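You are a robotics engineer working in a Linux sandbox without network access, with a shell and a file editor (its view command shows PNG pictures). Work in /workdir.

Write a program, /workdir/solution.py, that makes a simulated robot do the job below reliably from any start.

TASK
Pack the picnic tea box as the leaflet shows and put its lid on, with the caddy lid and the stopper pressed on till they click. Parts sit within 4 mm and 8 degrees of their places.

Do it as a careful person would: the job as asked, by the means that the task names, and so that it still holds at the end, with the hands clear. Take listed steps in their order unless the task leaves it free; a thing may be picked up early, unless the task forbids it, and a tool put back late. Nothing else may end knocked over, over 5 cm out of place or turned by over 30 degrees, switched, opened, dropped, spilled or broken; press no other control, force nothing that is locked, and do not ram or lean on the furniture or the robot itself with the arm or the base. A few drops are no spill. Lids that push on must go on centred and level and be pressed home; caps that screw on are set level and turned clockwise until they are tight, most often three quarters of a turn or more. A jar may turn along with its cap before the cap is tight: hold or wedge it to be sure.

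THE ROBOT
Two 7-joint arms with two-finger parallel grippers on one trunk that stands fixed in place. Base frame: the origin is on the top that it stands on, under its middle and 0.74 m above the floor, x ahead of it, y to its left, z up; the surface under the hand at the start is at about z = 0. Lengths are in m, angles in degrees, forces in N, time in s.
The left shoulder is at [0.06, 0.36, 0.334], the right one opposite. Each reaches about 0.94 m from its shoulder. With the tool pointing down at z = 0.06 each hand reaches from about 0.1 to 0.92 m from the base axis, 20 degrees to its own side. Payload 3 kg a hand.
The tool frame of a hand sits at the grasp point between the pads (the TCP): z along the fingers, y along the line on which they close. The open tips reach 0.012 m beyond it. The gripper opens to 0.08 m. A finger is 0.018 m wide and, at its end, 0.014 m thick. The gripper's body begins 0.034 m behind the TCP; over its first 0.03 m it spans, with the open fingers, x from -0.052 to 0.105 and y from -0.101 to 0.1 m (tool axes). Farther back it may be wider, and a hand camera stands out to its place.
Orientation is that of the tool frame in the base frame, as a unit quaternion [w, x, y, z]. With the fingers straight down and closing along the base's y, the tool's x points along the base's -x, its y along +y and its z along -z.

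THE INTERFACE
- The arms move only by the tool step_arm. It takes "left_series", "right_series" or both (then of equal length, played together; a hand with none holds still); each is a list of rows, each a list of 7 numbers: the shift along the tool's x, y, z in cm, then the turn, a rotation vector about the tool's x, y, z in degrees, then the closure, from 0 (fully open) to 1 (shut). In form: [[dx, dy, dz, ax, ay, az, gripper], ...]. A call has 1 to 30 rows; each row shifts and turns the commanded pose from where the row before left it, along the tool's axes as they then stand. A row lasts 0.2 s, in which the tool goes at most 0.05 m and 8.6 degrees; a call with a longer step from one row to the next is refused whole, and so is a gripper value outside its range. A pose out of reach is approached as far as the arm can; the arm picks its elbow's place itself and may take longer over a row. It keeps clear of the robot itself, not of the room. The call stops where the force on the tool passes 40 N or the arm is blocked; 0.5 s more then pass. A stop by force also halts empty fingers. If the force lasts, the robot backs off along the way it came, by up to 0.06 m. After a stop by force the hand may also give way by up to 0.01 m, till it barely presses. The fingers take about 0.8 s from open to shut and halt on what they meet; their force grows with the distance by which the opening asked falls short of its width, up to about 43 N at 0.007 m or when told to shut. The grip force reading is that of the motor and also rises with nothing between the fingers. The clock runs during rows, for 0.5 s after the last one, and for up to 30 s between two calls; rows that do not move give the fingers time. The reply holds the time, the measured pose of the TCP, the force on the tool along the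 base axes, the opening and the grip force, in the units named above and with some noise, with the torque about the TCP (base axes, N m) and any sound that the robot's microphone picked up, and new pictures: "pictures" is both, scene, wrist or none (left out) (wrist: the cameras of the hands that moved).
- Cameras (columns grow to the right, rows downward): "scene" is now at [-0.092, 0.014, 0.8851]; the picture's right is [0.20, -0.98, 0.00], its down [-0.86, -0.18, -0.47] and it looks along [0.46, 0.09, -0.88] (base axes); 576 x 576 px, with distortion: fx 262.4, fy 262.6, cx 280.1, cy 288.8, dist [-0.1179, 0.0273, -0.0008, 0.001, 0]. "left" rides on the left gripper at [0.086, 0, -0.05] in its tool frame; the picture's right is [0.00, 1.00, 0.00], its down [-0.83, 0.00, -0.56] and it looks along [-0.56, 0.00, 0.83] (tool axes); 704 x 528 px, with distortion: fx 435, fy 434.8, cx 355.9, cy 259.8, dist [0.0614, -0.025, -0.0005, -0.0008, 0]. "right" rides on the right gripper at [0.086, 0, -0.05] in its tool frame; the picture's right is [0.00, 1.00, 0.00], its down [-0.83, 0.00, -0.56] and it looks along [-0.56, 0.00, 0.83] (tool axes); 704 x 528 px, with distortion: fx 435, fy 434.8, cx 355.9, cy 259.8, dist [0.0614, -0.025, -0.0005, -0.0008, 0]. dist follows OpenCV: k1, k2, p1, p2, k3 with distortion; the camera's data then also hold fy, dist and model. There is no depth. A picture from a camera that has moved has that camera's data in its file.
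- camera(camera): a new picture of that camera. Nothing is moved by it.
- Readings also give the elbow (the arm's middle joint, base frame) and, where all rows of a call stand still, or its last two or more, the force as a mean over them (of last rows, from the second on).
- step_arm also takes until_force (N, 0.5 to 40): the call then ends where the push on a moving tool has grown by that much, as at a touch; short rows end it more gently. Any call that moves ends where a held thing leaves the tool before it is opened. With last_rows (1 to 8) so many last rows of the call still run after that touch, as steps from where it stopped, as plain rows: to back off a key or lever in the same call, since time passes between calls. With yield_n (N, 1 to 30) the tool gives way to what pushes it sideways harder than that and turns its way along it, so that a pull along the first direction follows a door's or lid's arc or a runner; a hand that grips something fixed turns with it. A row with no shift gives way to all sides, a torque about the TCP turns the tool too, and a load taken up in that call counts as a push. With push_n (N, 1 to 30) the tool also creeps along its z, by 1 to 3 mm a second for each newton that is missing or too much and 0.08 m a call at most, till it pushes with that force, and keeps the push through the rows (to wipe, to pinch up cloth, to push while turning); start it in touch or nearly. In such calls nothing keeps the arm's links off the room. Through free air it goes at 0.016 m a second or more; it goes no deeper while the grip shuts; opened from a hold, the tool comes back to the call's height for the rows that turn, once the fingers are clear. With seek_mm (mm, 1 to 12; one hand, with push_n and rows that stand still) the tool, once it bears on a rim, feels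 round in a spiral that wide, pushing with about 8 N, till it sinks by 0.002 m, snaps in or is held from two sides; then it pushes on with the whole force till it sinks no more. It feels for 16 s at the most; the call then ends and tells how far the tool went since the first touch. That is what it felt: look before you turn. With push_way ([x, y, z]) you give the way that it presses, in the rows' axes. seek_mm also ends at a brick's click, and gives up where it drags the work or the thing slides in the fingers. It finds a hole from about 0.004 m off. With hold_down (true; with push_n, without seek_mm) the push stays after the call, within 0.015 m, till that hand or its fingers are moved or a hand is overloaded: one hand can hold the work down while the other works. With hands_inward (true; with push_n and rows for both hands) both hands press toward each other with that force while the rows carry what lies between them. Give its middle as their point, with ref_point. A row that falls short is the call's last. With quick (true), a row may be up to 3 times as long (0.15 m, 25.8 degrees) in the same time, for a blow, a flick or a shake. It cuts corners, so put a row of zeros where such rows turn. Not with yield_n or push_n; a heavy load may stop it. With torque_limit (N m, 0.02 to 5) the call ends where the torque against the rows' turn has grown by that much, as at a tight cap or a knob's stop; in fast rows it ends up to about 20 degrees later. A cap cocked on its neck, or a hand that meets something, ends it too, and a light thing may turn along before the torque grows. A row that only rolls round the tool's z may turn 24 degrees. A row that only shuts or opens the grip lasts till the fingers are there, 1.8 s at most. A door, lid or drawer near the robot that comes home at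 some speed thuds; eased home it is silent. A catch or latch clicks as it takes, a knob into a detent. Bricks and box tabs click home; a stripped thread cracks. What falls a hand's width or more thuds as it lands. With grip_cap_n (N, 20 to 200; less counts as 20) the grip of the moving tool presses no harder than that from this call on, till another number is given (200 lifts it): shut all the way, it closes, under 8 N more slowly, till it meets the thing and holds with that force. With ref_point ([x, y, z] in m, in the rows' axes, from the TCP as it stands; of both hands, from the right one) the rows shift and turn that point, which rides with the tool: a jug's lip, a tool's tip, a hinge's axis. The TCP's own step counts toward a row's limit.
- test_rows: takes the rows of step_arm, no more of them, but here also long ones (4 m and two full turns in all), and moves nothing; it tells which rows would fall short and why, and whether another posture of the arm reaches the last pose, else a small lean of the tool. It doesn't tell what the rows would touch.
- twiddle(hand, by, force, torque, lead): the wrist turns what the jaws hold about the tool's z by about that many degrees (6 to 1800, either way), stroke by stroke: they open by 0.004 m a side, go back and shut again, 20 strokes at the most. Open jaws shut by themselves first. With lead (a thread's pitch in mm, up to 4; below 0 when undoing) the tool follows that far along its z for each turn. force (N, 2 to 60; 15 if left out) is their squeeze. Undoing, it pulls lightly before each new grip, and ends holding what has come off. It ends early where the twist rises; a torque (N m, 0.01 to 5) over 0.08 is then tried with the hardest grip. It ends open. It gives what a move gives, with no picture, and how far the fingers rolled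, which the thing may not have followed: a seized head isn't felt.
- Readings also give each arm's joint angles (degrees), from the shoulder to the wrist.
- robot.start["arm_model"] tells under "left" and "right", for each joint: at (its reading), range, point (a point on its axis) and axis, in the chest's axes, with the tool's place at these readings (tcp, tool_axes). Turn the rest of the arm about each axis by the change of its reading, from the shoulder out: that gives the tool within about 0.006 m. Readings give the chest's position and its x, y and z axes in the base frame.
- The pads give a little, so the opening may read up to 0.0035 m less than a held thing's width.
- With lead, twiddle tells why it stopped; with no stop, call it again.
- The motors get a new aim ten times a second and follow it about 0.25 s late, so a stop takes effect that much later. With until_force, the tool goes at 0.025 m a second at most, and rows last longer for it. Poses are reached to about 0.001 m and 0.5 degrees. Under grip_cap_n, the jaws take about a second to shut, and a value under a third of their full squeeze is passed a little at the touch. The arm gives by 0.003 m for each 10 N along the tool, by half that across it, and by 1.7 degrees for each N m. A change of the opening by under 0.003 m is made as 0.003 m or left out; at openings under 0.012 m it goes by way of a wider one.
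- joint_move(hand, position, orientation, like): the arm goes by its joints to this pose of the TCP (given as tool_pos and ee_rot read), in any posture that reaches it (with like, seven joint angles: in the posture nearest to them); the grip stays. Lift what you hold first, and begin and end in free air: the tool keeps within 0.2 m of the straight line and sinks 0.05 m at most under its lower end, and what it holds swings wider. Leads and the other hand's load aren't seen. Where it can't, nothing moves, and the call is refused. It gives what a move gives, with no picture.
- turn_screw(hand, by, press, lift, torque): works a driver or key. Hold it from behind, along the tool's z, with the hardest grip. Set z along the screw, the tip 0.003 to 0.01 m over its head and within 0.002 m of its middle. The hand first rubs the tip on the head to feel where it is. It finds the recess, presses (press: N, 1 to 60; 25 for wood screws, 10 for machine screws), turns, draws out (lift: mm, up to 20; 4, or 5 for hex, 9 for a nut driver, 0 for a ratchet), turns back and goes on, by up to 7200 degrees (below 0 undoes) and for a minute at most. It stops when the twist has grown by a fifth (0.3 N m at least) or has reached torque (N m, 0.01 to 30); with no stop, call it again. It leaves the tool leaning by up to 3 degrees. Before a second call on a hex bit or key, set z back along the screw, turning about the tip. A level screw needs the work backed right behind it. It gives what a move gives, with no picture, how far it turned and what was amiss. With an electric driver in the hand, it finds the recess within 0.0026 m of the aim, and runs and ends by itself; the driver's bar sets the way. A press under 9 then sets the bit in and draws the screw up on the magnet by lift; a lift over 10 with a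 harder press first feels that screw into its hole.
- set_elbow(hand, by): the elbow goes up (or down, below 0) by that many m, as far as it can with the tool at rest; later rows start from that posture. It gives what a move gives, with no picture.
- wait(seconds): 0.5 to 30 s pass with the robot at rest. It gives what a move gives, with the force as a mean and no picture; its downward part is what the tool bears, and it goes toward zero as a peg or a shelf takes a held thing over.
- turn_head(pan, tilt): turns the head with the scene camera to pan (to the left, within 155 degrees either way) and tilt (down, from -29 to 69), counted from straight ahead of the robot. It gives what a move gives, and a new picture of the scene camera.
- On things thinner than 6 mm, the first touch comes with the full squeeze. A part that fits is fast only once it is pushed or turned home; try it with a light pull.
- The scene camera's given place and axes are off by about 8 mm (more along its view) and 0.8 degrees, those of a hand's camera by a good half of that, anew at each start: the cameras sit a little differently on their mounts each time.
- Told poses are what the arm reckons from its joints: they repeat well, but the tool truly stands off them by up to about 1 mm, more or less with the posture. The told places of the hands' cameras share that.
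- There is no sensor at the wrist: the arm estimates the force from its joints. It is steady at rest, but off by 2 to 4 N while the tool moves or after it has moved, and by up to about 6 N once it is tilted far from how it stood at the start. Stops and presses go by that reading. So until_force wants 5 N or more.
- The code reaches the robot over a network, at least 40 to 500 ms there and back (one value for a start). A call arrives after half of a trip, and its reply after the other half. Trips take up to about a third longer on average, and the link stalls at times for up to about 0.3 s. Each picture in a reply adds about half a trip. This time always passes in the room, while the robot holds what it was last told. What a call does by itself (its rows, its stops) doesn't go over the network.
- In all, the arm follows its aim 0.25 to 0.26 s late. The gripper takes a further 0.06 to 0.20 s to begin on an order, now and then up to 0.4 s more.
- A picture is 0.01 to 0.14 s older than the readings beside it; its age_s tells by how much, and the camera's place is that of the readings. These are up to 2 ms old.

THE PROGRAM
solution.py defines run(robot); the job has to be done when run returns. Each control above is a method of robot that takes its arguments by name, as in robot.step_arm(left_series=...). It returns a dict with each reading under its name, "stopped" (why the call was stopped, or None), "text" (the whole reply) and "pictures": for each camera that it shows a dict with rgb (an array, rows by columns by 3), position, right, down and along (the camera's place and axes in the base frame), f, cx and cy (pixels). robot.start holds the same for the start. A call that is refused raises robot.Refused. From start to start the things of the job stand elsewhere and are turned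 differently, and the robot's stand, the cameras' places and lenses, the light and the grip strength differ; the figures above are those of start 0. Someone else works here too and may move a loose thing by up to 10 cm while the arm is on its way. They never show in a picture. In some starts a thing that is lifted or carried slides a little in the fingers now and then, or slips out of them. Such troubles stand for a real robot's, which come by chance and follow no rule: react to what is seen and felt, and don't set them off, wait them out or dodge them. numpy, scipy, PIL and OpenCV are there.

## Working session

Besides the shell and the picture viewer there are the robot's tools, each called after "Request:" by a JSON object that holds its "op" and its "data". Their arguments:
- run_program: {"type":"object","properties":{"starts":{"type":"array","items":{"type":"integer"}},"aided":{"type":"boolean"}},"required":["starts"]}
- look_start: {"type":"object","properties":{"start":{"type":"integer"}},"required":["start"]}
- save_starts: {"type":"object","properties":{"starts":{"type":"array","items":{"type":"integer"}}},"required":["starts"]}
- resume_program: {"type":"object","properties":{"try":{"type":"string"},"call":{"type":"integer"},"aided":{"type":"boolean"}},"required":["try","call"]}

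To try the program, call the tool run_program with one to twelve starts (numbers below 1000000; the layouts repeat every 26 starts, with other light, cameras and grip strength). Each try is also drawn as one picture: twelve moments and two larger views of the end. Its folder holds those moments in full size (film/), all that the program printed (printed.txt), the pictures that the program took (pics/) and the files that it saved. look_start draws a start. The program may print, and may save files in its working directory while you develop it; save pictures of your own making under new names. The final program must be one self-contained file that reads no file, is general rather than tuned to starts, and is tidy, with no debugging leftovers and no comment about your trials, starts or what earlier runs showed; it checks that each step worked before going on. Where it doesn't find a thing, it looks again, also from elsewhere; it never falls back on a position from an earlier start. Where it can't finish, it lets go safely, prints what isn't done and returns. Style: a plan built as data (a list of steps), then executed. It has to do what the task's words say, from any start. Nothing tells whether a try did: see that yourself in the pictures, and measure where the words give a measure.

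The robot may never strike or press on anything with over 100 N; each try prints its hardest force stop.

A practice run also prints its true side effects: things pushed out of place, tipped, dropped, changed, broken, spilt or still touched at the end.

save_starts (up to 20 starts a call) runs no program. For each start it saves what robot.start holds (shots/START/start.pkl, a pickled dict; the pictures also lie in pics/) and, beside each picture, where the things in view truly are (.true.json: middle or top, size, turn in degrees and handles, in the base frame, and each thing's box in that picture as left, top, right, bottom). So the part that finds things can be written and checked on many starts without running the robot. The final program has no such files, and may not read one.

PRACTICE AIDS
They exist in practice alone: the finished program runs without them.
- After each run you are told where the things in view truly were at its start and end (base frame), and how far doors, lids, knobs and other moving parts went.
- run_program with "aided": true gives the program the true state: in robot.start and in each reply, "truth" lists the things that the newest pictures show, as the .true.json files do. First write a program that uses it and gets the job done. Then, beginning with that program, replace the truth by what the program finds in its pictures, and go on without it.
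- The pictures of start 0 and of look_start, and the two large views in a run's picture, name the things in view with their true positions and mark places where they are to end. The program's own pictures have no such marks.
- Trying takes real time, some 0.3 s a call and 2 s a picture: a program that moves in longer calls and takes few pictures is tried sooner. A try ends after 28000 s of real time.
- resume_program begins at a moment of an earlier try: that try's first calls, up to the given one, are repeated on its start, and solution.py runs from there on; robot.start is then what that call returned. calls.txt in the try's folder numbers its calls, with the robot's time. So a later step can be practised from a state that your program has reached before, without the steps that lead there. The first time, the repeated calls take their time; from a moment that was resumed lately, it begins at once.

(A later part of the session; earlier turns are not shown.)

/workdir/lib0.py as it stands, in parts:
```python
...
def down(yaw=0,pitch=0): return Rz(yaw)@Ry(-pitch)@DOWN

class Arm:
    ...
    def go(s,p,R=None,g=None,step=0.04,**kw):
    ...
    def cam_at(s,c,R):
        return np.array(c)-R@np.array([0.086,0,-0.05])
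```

```bash
cd /workdir; ls -R runs | head -50; cat runs/003_start0/calls.txt; cut -c1-300 runs/003_start0/printed.txt | head -40
```

```text
runs:
003_start0

runs/003_start0:
calls.txt
film
film.png
pics
printed.txt
solution.py

runs/003_start0/film:
00_0s.png
01_0s.png
02_6s.png
03_6s.png
04_6s.png
05_12s.png
06_12s.png
07_17s.png
08_17s.png
09_17s.png
10_18s.png
11_18s.png

runs/003_start0/pics:
000_left.json
000_left.png
000_right.json
000_right.png
000_scene.json
000_scene.png
002_right.json
002_right.png
003_right.json
003_right.png
005_right.json
005_right.png
006_right.json
006_right.png
007_right.json
007_right.png
010_scene.json
010_scene.png
1 1.6 s step_arm
2 3.6 s step_arm
3 5.8 s step_arm
4 8.1 s step_arm
5 9.9 s step_arm
6 12.2 s step_arm
7 15.2 s step_arm
8 16.8 s turn_head
9 17.4 s test_rows
dict_keys(['stopped', 'text', 'time', 'left_tool_pos', 'left_ee_rot', 'left_ft_force', 'left_wrist_torque', 'left_grip_width', 'left_grasp_force', 'left_joint angles', 'left_elbow', 'right_tool_pos', 'right_ee_rot', 'right_ft_force', 'right_wrist_torque', 'right_grip_width', 'right_grasp_force', 'ri
[{'name': 'picnic tea box', 'centre': [0.32, 0.133, 0.046], 'size': [0.205, 0.14, 0.092], 'yaw': 106.0, 'tilt': 0, 'foot_top_z': [0.0, 0.092]}, {'name': 'picnic tea bowl', 'centre': [0.306, -0.082, 0.029], 'size': [0.102, 0.099, 0.058], 'yaw': 32.0, 'tilt': 0, 'foot_top_z': [0.0, 0.058]}, {'name': '
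right go [ 0.42 -0.1   0.34] -> [ 0.42   -0.0999  0.3407] None [-0.4, 0.2, -1.0] 0.0799 1.6
right go [0.4887 0.059  0.3026] -> [0.4886 0.059  0.302 ] None [-0.4, 0.2, -1.1] 0.0799 3.6
time: 3.6
left_tool_pos: [0.5361, 0.4177, 0.2812]
left_ee_rot: [0.0, 0.0, 1.0, 0.0]
left_ft_force: [-0.9, -1.4, -1.3]
left_wrist_torque: [0.13, -0.04, -0.06]
left_grip_width: 0.0799
left_grasp_force: 0.1
left_joint angles: [-6.8, -8.0, -0.1, 135.8, 0.0, 52.2, -6.9]
left_elbow: [0.0969, 0.3651, 0.658]
right_tool_pos: [0.4886, 0.059, 0.302]
right_ee_rot: [0.172, 0.001, 0.985, 0.0]
right_ft_force: [-0.4, 0.2, -1.1]
right_wrist_torque: [-0.14, -0.25, -0.17]
right_grip_width: 0.0799
right_grasp_force: 0.0
right_joint angles: [59.1, 4.9, -12.3, 121.4, -20.2, 41.9, 60.7]
right_elbow: [0.1299, -0.277, 0.6422]
right joints allow a turn about the tool's z of: [60.0, -270.0]
chest position: [-0.0001, -0.0, 0.3339]
chest axes: [[1.0, 0.0001, 0.0], [-0.0001, 1.0, 0.0], [0.0, 0.0, 1.0]]
head pan, tilt: [11.6, 61.9]
right go [0.635  0.159  0.2833] -> [0.6341 0.1598 0.2842] None [-0.1, 0.5, -0.6] 0.0799 5.8
right go [ 0.635  -0.041   0.2833] -> [ 0.6359 -0.0421  0.2831] None [-0.2, 0.9, -0.4] 0.0799 8.1
right go [ 0.5765 -0.041   0.2023] -> [ 0.5759 -0.04    0.2021] None [-0.3, -0.4, -1.8] 0.0799 9.9
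right go [0.5765 0.159  0.2023] -> [0.5772 0.1588 0.2013] None [0.4, 0.5, -1.2] 0.0799 12.2
right go [ 0.42 -0.1   0.34] -> [ 0.4197 -0.1001  0.3391] None [-1.4, 1.2, -1.9] 0.0799 15.2
time: 16.8
left_tool_pos: [0.536, 0.418, 0.2813]
left_ee_rot: [0.0, 0.0, 1.0, 0.0]
left_ft_force: [-1.9, -0.9, -0.7]
left_wrist_torque: [0.03, -0.26, -0.13]
left_grip_width: 0.0799
left_grasp_force: 0.0
left_joint angles: [-6.8, -8.0, -0.1, 135.8, 0.0, 52.2, -6.9]
left_elbow: [0.0969, 0.3651, 0.658]
right_tool_pos: [0.4198, -0.1001, 0.3391]
```

```bash
cd /workdir; python3 -c "
import cv2,numpy as np
for n in ['002','003','005','006','007']:
    im=cv2.imread(f'runs/003_start0/pics/{n}_right.png')[::-1,::-1]
    cv2.imwrite(f'tmp/l{n}.png',cv2.resize(im,None,fx=2,fy=2,interpolation=cv2.INTER_CUBIC))
"
```

```text
(no output)
```

View /workdir/tmp/l002.png

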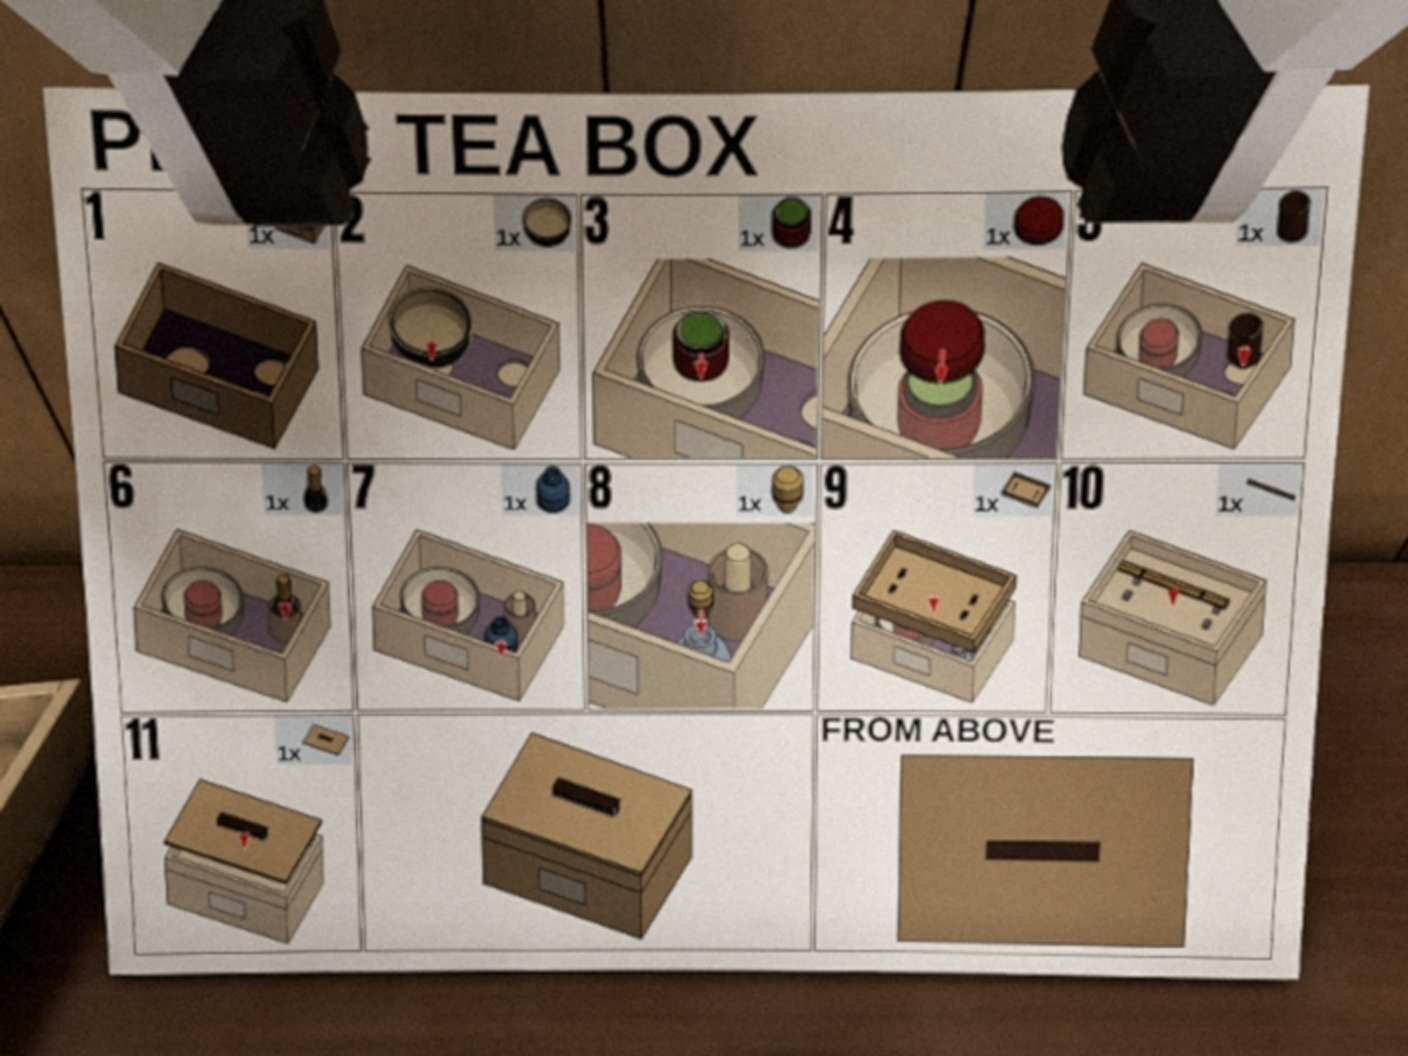

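View /workdir/tmp/l003.png

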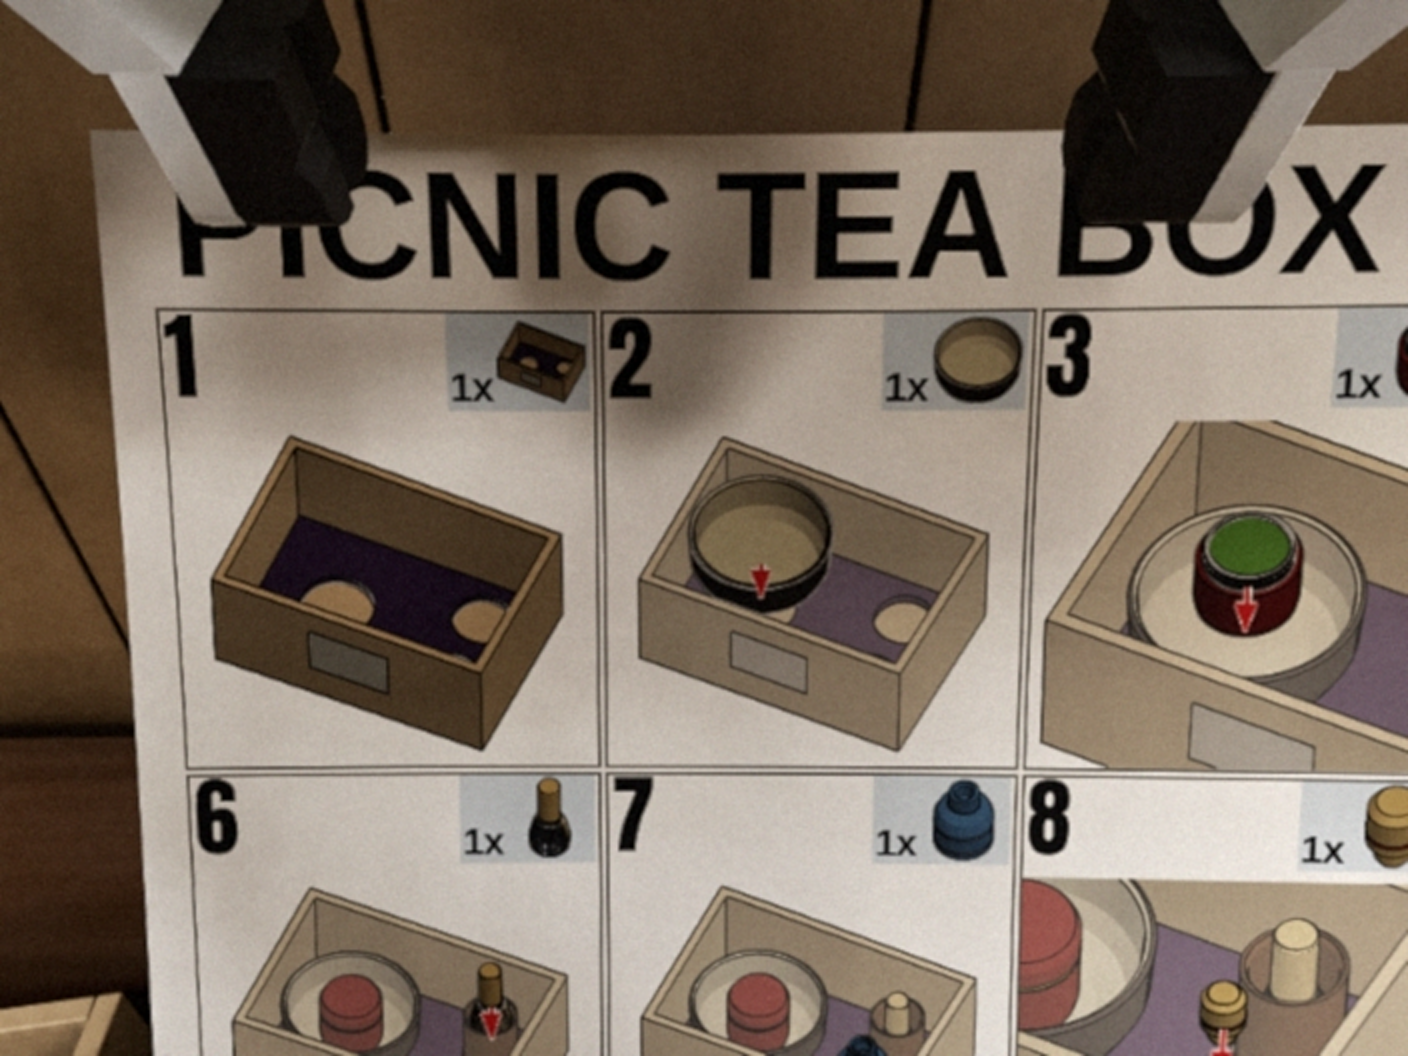

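View /workdir/tmp/l005.png

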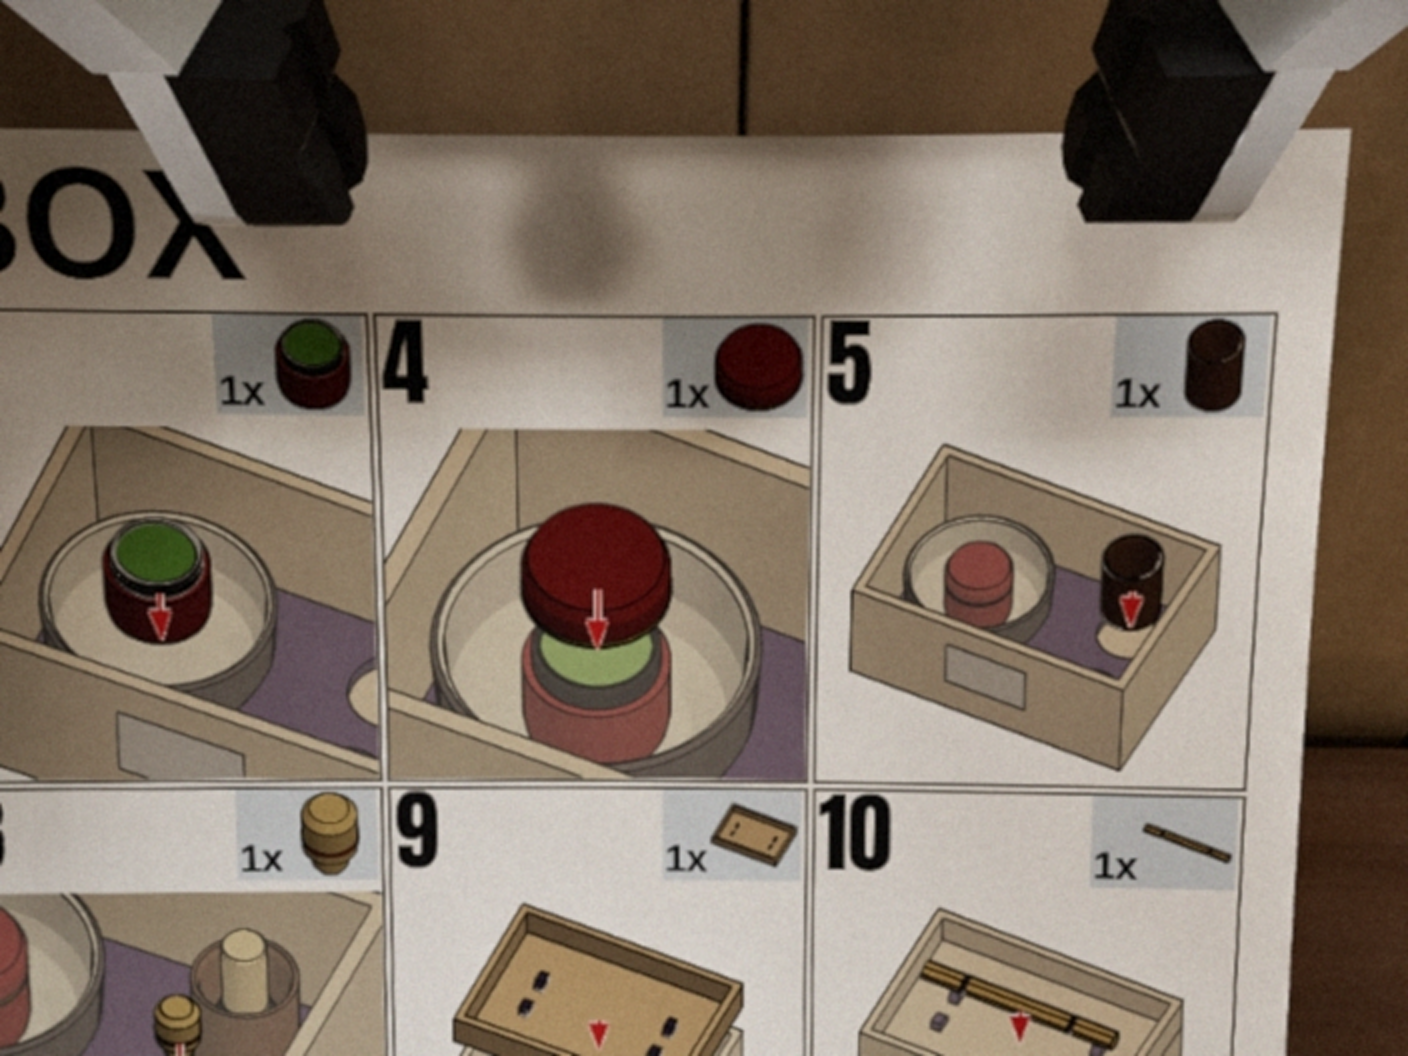

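View /workdir/tmp/l006.png

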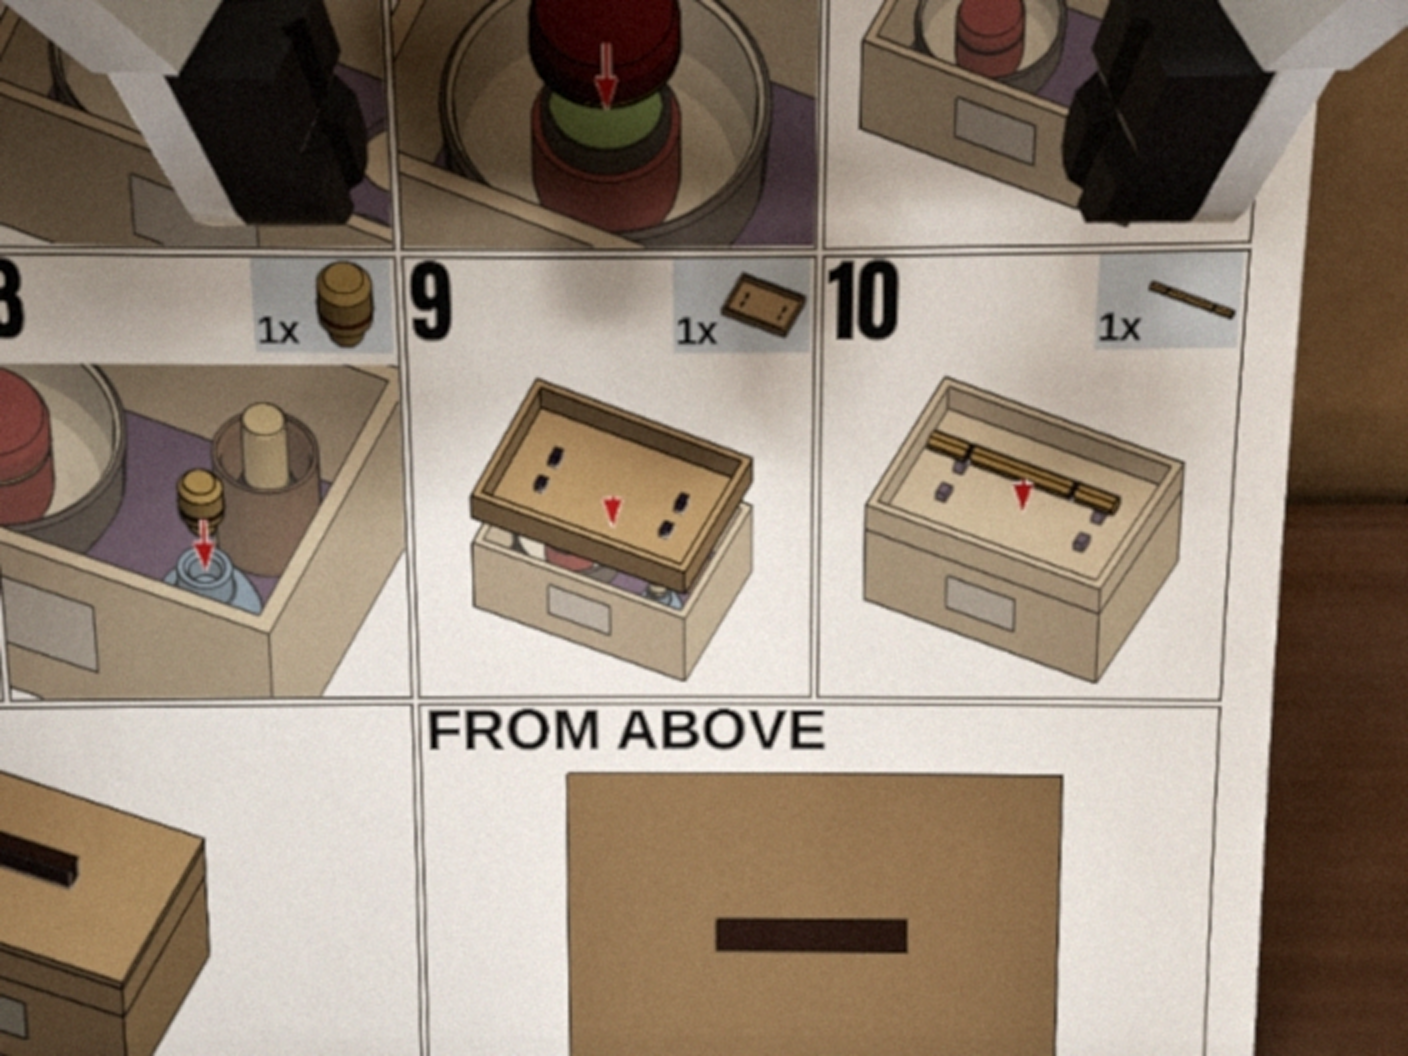

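```bash
cd /workdir; cat > ex2.py <<'EOF'
def run(robot):
    L=Arm(robot,'left'); A=Arm(robot,'right')
    T={t['name']:t for t in robot.start['truth']}
    def look(arm,c,d,yaw=0,pitch=0):
        R=down(yaw,pitch)
        al=R@np.array([-0.5626,0,0.8267])
        cam=np.array(c)-d*al
        p=arm.cam_at(cam,R)
        arm.go([arm.p[0],arm.p[1],max(arm.p[2],0.16)])
        arm.go([p[0],p[1],max(p[2],0.16)],R)
        arm.go(p,R)
        robot.wait(seconds=0.5)
        rep=robot.camera(camera=arm.h)
        print('look',c,d,yaw,pitch)
    b=T['picnic tea box']['centre']
    look(A,b,0.25,0,-34)
    look(A,b,0.25,0,0)
    look(A,T['picnic tea bowl']['centre'],0.16,0,0)
    look(A,T['brown whisk tube']['centre'],0.15,0,0)
    look(A,T['red caddy lid']['centre'],0.13,0,0)
    look(A,[0.345,-0.31,0.015],0.13,0,0)
    look(A,T['straw stopper']['centre'],0.12,0,0)
    look(A,T['straw stopper']['centre'],0.12,-70,0)
    look(A,T['blue sweet flask']['centre'],0.15,0,0)
    look(A,T['red tea caddy']['centre'],0.15,0,0)
    look(A,T['picnic whisk']['centre'],0.16,0,0)
    look(L,T['tea box lid']['centre'],0.2,0,0)
    look(L,T['inner tea tray']['centre'],0.2,0,0)
EOF
cat lib0.py ex2.py > solution.py
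```

```text
(no output)
```

Request:
{"op": "run_program", "data": {"starts": [0], "aided": true}}

```text
start 0: the program ran to its end; ended at 87 s after 65 calls; force stops 0; side effects: none; picture: runs/004_start0/film.png
truly, at the start (base frame, m): picnic tea box middle [0.32, 0.133, 0.046], turned 106.0 degrees; picnic tea bowl middle [0.306, -0.082, 0.029], turned 32.0 degrees; red tea caddy middle [0.179, -0.15, 0.022], turned 147.0 degrees; brown whisk tube middle [0.427, -0.174, 0.029], turned 147.0 degrees; picnic whisk middle [0.198, -0.02, 0.037], turned 169.0 degrees; blue sweet flask middle [0.166, -0.241, 0.028], turned -4.0 degrees; inner tea tray middle [0.558, 0.387, 0.019], turned 8.0 degrees; tea scoop case middle [0.497, -0.035, 0.008], turned 80.0 degrees; tea box lid middle [0.248, 0.423, 0.017], turned 60.0 degrees; red caddy lid middle [0.546, -0.277, 0.009], turned -68.0 degrees; straw stopper middle [0.238, -0.358, 0.009], turned -152.0 degrees; tea box leaflet middle [0.65, 0.059, 0.133], turned -90.0 degrees
truly, at the end (base frame, m): picnic tea box middle [0.32, 0.133, 0.046], turned 106.0 degrees; picnic tea bowl middle [0.306, -0.082, 0.029], turned 32.0 degrees; red tea caddy middle [0.179, -0.15, 0.022], turned 147.0 degrees; brown whisk tube middle [0.427, -0.174, 0.029], turned 147.0 degrees; picnic whisk middle [0.198, -0.02, 0.037], turned 169.0 degrees; blue sweet flask middle [0.166, -0.241, 0.028], turned -4.0 degrees; inner tea tray middle [0.558, 0.387, 0.019], turned 8.0 degrees; tea scoop case middle [0.497, -0.035, 0.008], turned 80.0 degrees; tea box lid middle [0.248, 0.423, 0.017], turned 60.0 degrees; red caddy lid middle [0.546, -0.277, 0.009], turned -68.0 degrees; straw stopper middle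 [0.238, -0.358, 0.009], turned -152.0 degrees; tea box leaflet middle [0.65, 0.059, 0.133], turned -90.0 degrees
 0.16  ] -> [ 0.3574 -0.3087  0.1608] None [-0.2, 1.0, -1.7] 0.0799 37.5
right go [ 0.3579 -0.31    0.0725] -> [ 0.3573 -0.3098  0.0723] None [0.6, 0.5, -1.7] 0.0799 39.5
look [0.345, -0.31, 0.015] 0.13 0 0
right go [ 0.3573 -0.3098  0.16  ] -> [ 0.3584 -0.3083  0.16  ] None [0.6, -0.4, -1.4] 0.0799 44.4
right go [ 0.2565 -0.358   0.16  ] -> [ 0.3308 -0.3224  0.1591] None [-0.2, 0.8, -1.3] 0.0799 45.8
right go [ 0.2565 -0.358   0.0582] -> [ 0.3311 -0.3223  0.1591] None [-0.6, 0.4, -1.5] 0.0799 47.0
look [0.238, -0.358, 0.009] 0.12 0 0
right go [ 0.3311 -0.3223  0.16  ] -> [ 0.3297 -0.3225  0.16  ] None [0.1, 1.4, -1.4] 0.0799 51.0
right go [ 0.2443 -0.3754  0.16  ] -> [ 0.33   -0.3231  0.16  ] None [-0.2, 0.3, -0.9] 0.0799 52.2
right go [ 0.2443 -0.3754  0.0582] -> [ 0.33   -0.3231  0.16  ] None [-0.4, 0.7, -1.1] 0.0799 53.3
look [0.238, -0.358, 0.009] 0.12 -70 0
right go [ 0.33   -0.3231  0.16  ] -> [ 0.33   -0.3231  0.16  ] None [-0.6, 0.7, -1.0] 0.0799 56.6
right go [ 0.1676 -0.241   0.16  ] -> [ 0.33   -0.3231  0.16  ] None [-0.2, 0.5, -0.9] 0.0799 57.8
right go [ 0.1676 -0.241   0.102 ] -> [ 0.33   -0.3231  0.16  ] None [-0.5, 0.5, -1.0] 0.0799 58.9
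look [0.166, -0.241, 0.028] 0.15 0 0
right go [ 0.33   -0.3231  0.16  ] -> [ 0.33   -0.3231  0.16  ] None [-0.3, 0.5, -0.9] 0.0799 62.2
right go [ 0.1806 -0.15    0.16  ] -> [ 0.33   -0.3231  0.16  ] None [-0.6, 0.4, -1.0] 0.0799 63.4
right go [ 0.1806 -0.15    0.096 ] -> [ 0.33   -0.3231  0.16  ] None [-0.4, 0.6, -0.8] 0.0799 64.5
look [0.179, -0.15, 0.022] 0.15 0 0
right go [ 0.33   -0.3231  0.16  ] -> [ 0.33   -0.3231  0.16  ] None [-0.2, 0.6, -1.0] 0.0799 67.8
right go [ 0.194 -0.02   0.16 ] -> [ 0.33   -0.3231  0.16  ] None [-0.5, 0.5, -1.1] 0.0799 69.0
right go [ 0.194  -0.02    0.1193] -> [ 0.33   -0.3231  0.16  ] None [-0.4, 0.7, -1.0] 0.0799 70.1
look [0.198, -0.02, 0.037] 0.16 0 0
left go [0.5361 0.4175 0.2813] -> [0.5362 0.4178 0.2813] None [-0.7, -1.4, -0.3] 0.0799 73.4
left go [0.2215 0.423  0.16  ] -> [0.3136 0.4215 0.1951] None [-0.9, -1.5, -0.5] 0.0799 76.9
left go [0.2215 0.423  0.1323] -> [0.3136 0.4216 0.1953] None [-0.9, -1.4, -0.4] 0.0799 78.0
look [0.248, 0.423, 0.017] 0.2 0 0
left go [0.3136 0.4216 0.1953] -> [0.3136 0.4216 0.1953] None [-0.8, -1.4, -0.5] 0.0799 81.3
left go [0.5315 0.387  0.16  ] -> [0.5308 0.3864 0.1602] None [-0.6, -1.0, 0.8] 0.0799 83.5
left go [0.5315 0.387  0.1343] -> [0.5312 0.3875 0.1335] None [-1.7, -0.7, -0.7] 0.0799 84.6
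look [0.558, 0.387, 0.019] 0.2 0 0
```

```bash
cd /workdir; ls runs/004_start0/pics/*.png; cat > mont.py <<'EOF'
import sys,cv2,numpy as np
# usage: mont.py out cols scale files...
out,cols,sc=sys.argv[1],int(sys.argv[2]),float(sys.argv[3])
ims=[]
for f in sys.argv[4:]:
    im=cv2.imread(f)
    if 'scene' not in f and im.shape[:2]==(528,704): im=im[::-1,::-1].copy()
    im=cv2.resize(im,None,fx=sc,fy=sc,interpolation=cv2.INTER_AREA if sc<1 else cv2.INTER_CUBIC)
    cv2.putText(im,f.split('/')[-1][:-4],(5,18),0,0.55,(0,255,255),1,cv2.LINE_AA)
    ims.append(im)
H=max(i.shape[0] for i in ims);W=max(i.shape[1] for i in ims)
ims=[cv2.copyMakeBorder(i,0,H-i.shape[0],0,W-i.shape[1],0) for i in ims]
while len(ims)%cols: ims.append(ims[0]*0)
cv2.imwrite(out,np.vstack([np.hstack(ims[i:i+cols]) for i in range(0,len(ims),cols)]))
EOF
F=($(ls runs/004_start0/pics/*.png | tail -n +4)); python3 mont.py tmp/a.png 2 1 ${F[@]:0:6}; python3 mont.py tmp/b.png 2 1 ${F[6]} ${F[11]} ${F[12]}; head -20 runs/004_start0/printed.txt
```

```text
runs/004_start0/pics/000_left.png
runs/004_start0/pics/000_right.png
runs/004_start0/pics/000_scene.png
runs/004_start0/pics/006_right.png
runs/004_start0/pics/012_right.png
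runs/004_start0/pics/018_right.png
runs/004_start0/pics/024_right.png
runs/004_start0/pics/030_right.png
runs/004_start0/pics/037_right.png
runs/004_start0/pics/043_right.png
runs/004_start0/pics/049_right.png
runs/004_start0/pics/055_right.png
runs/004_start0/pics/061_right.png
runs/004_start0/pics/067_right.png
runs/004_start0/pics/073_left.png
runs/004_start0/pics/079_left.png
right go [ 0.5337 -0.1032  0.2834] -> [ 0.5337 -0.1032  0.2833] None [0.4, -0.5, -0.2] 0.0799 1.0
right go [0.3623 0.133  0.2064] -> [0.3618 0.1334 0.206 ] None [0.2, -0.1, -3.3] 0.0799 3.5
right go [0.3623 0.133  0.2064] -> [0.3631 0.1328 0.2073] None [-0.1, 0.0, -3.0] 0.0799 4.7
look [0.32, 0.133, 0.046] 0.25 0 -34
right go [0.3631 0.1328 0.2073] -> [0.363  0.1328 0.2072] None [-0.2, -0.2, -2.7] 0.0799 8.0
right go [0.2653 0.133  0.2027] -> [0.2653 0.1329 0.2027] None [-0.5, -0.1, -2.1] 0.0799 9.9
right go [0.2653 0.133  0.2027] -> [0.2644 0.1332 0.2026] None [0.0, 0.6, -1.2] 0.0799 11.1
look [0.32, 0.133, 0.046] 0.25 0 0
right go [0.2644 0.1332 0.2026] -> [0.2645 0.1332 0.2027] None [-0.1, 0.7, -1.2] 0.0799 14.4
right go [ 0.302 -0.082  0.16 ] -> [ 0.3009 -0.0824  0.1591] None [-0.2, 1.6, -1.4] 0.0799 16.5
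right go [ 0.302  -0.082   0.1113] -> [ 0.3028 -0.083   0.1111] None [-0.7, -0.3, -0.8] 0.0799 17.9
look [0.306, -0.082, 0.029] 0.16 0 0
right go [ 0.3028 -0.083   0.16  ] -> [ 0.3027 -0.083   0.1602] None [-1.0, 0.0, -0.9] 0.0799 21.4
right go [ 0.4286 -0.174   0.16  ] -> [ 0.429  -0.1738  0.1597] None [0.2, 0.3, -1.1] 0.0799 23.3
right go [ 0.4286 -0.174   0.103 ] -> [ 0.4282 -0.1736  0.1033] None [0.7, 0.3, -1.8] 0.0799 24.6
look [0.427, -0.174, 0.029] 0.15 0 0
right go [ 0.4282 -0.1736  0.16  ] -> [ 0.4288 -0.1746  0.16  ] None [-0.6, -0.4, -2.2] 0.0799 28.1
right go [ 0.5589 -0.277   0.16  ] -> [ 0.5584 -0.2772  0.1593] None [-0.6, 0.3, -1.3] 0.0799 30.1
right go [ 0.5589 -0.277   0.0665] -> [ 0.5589 -0.2768  0.0663] None [0.4, 1.2, -0.5] 0.0799 31.6
look [0.546, -0.277, 0.009] 0.13 0 0
```

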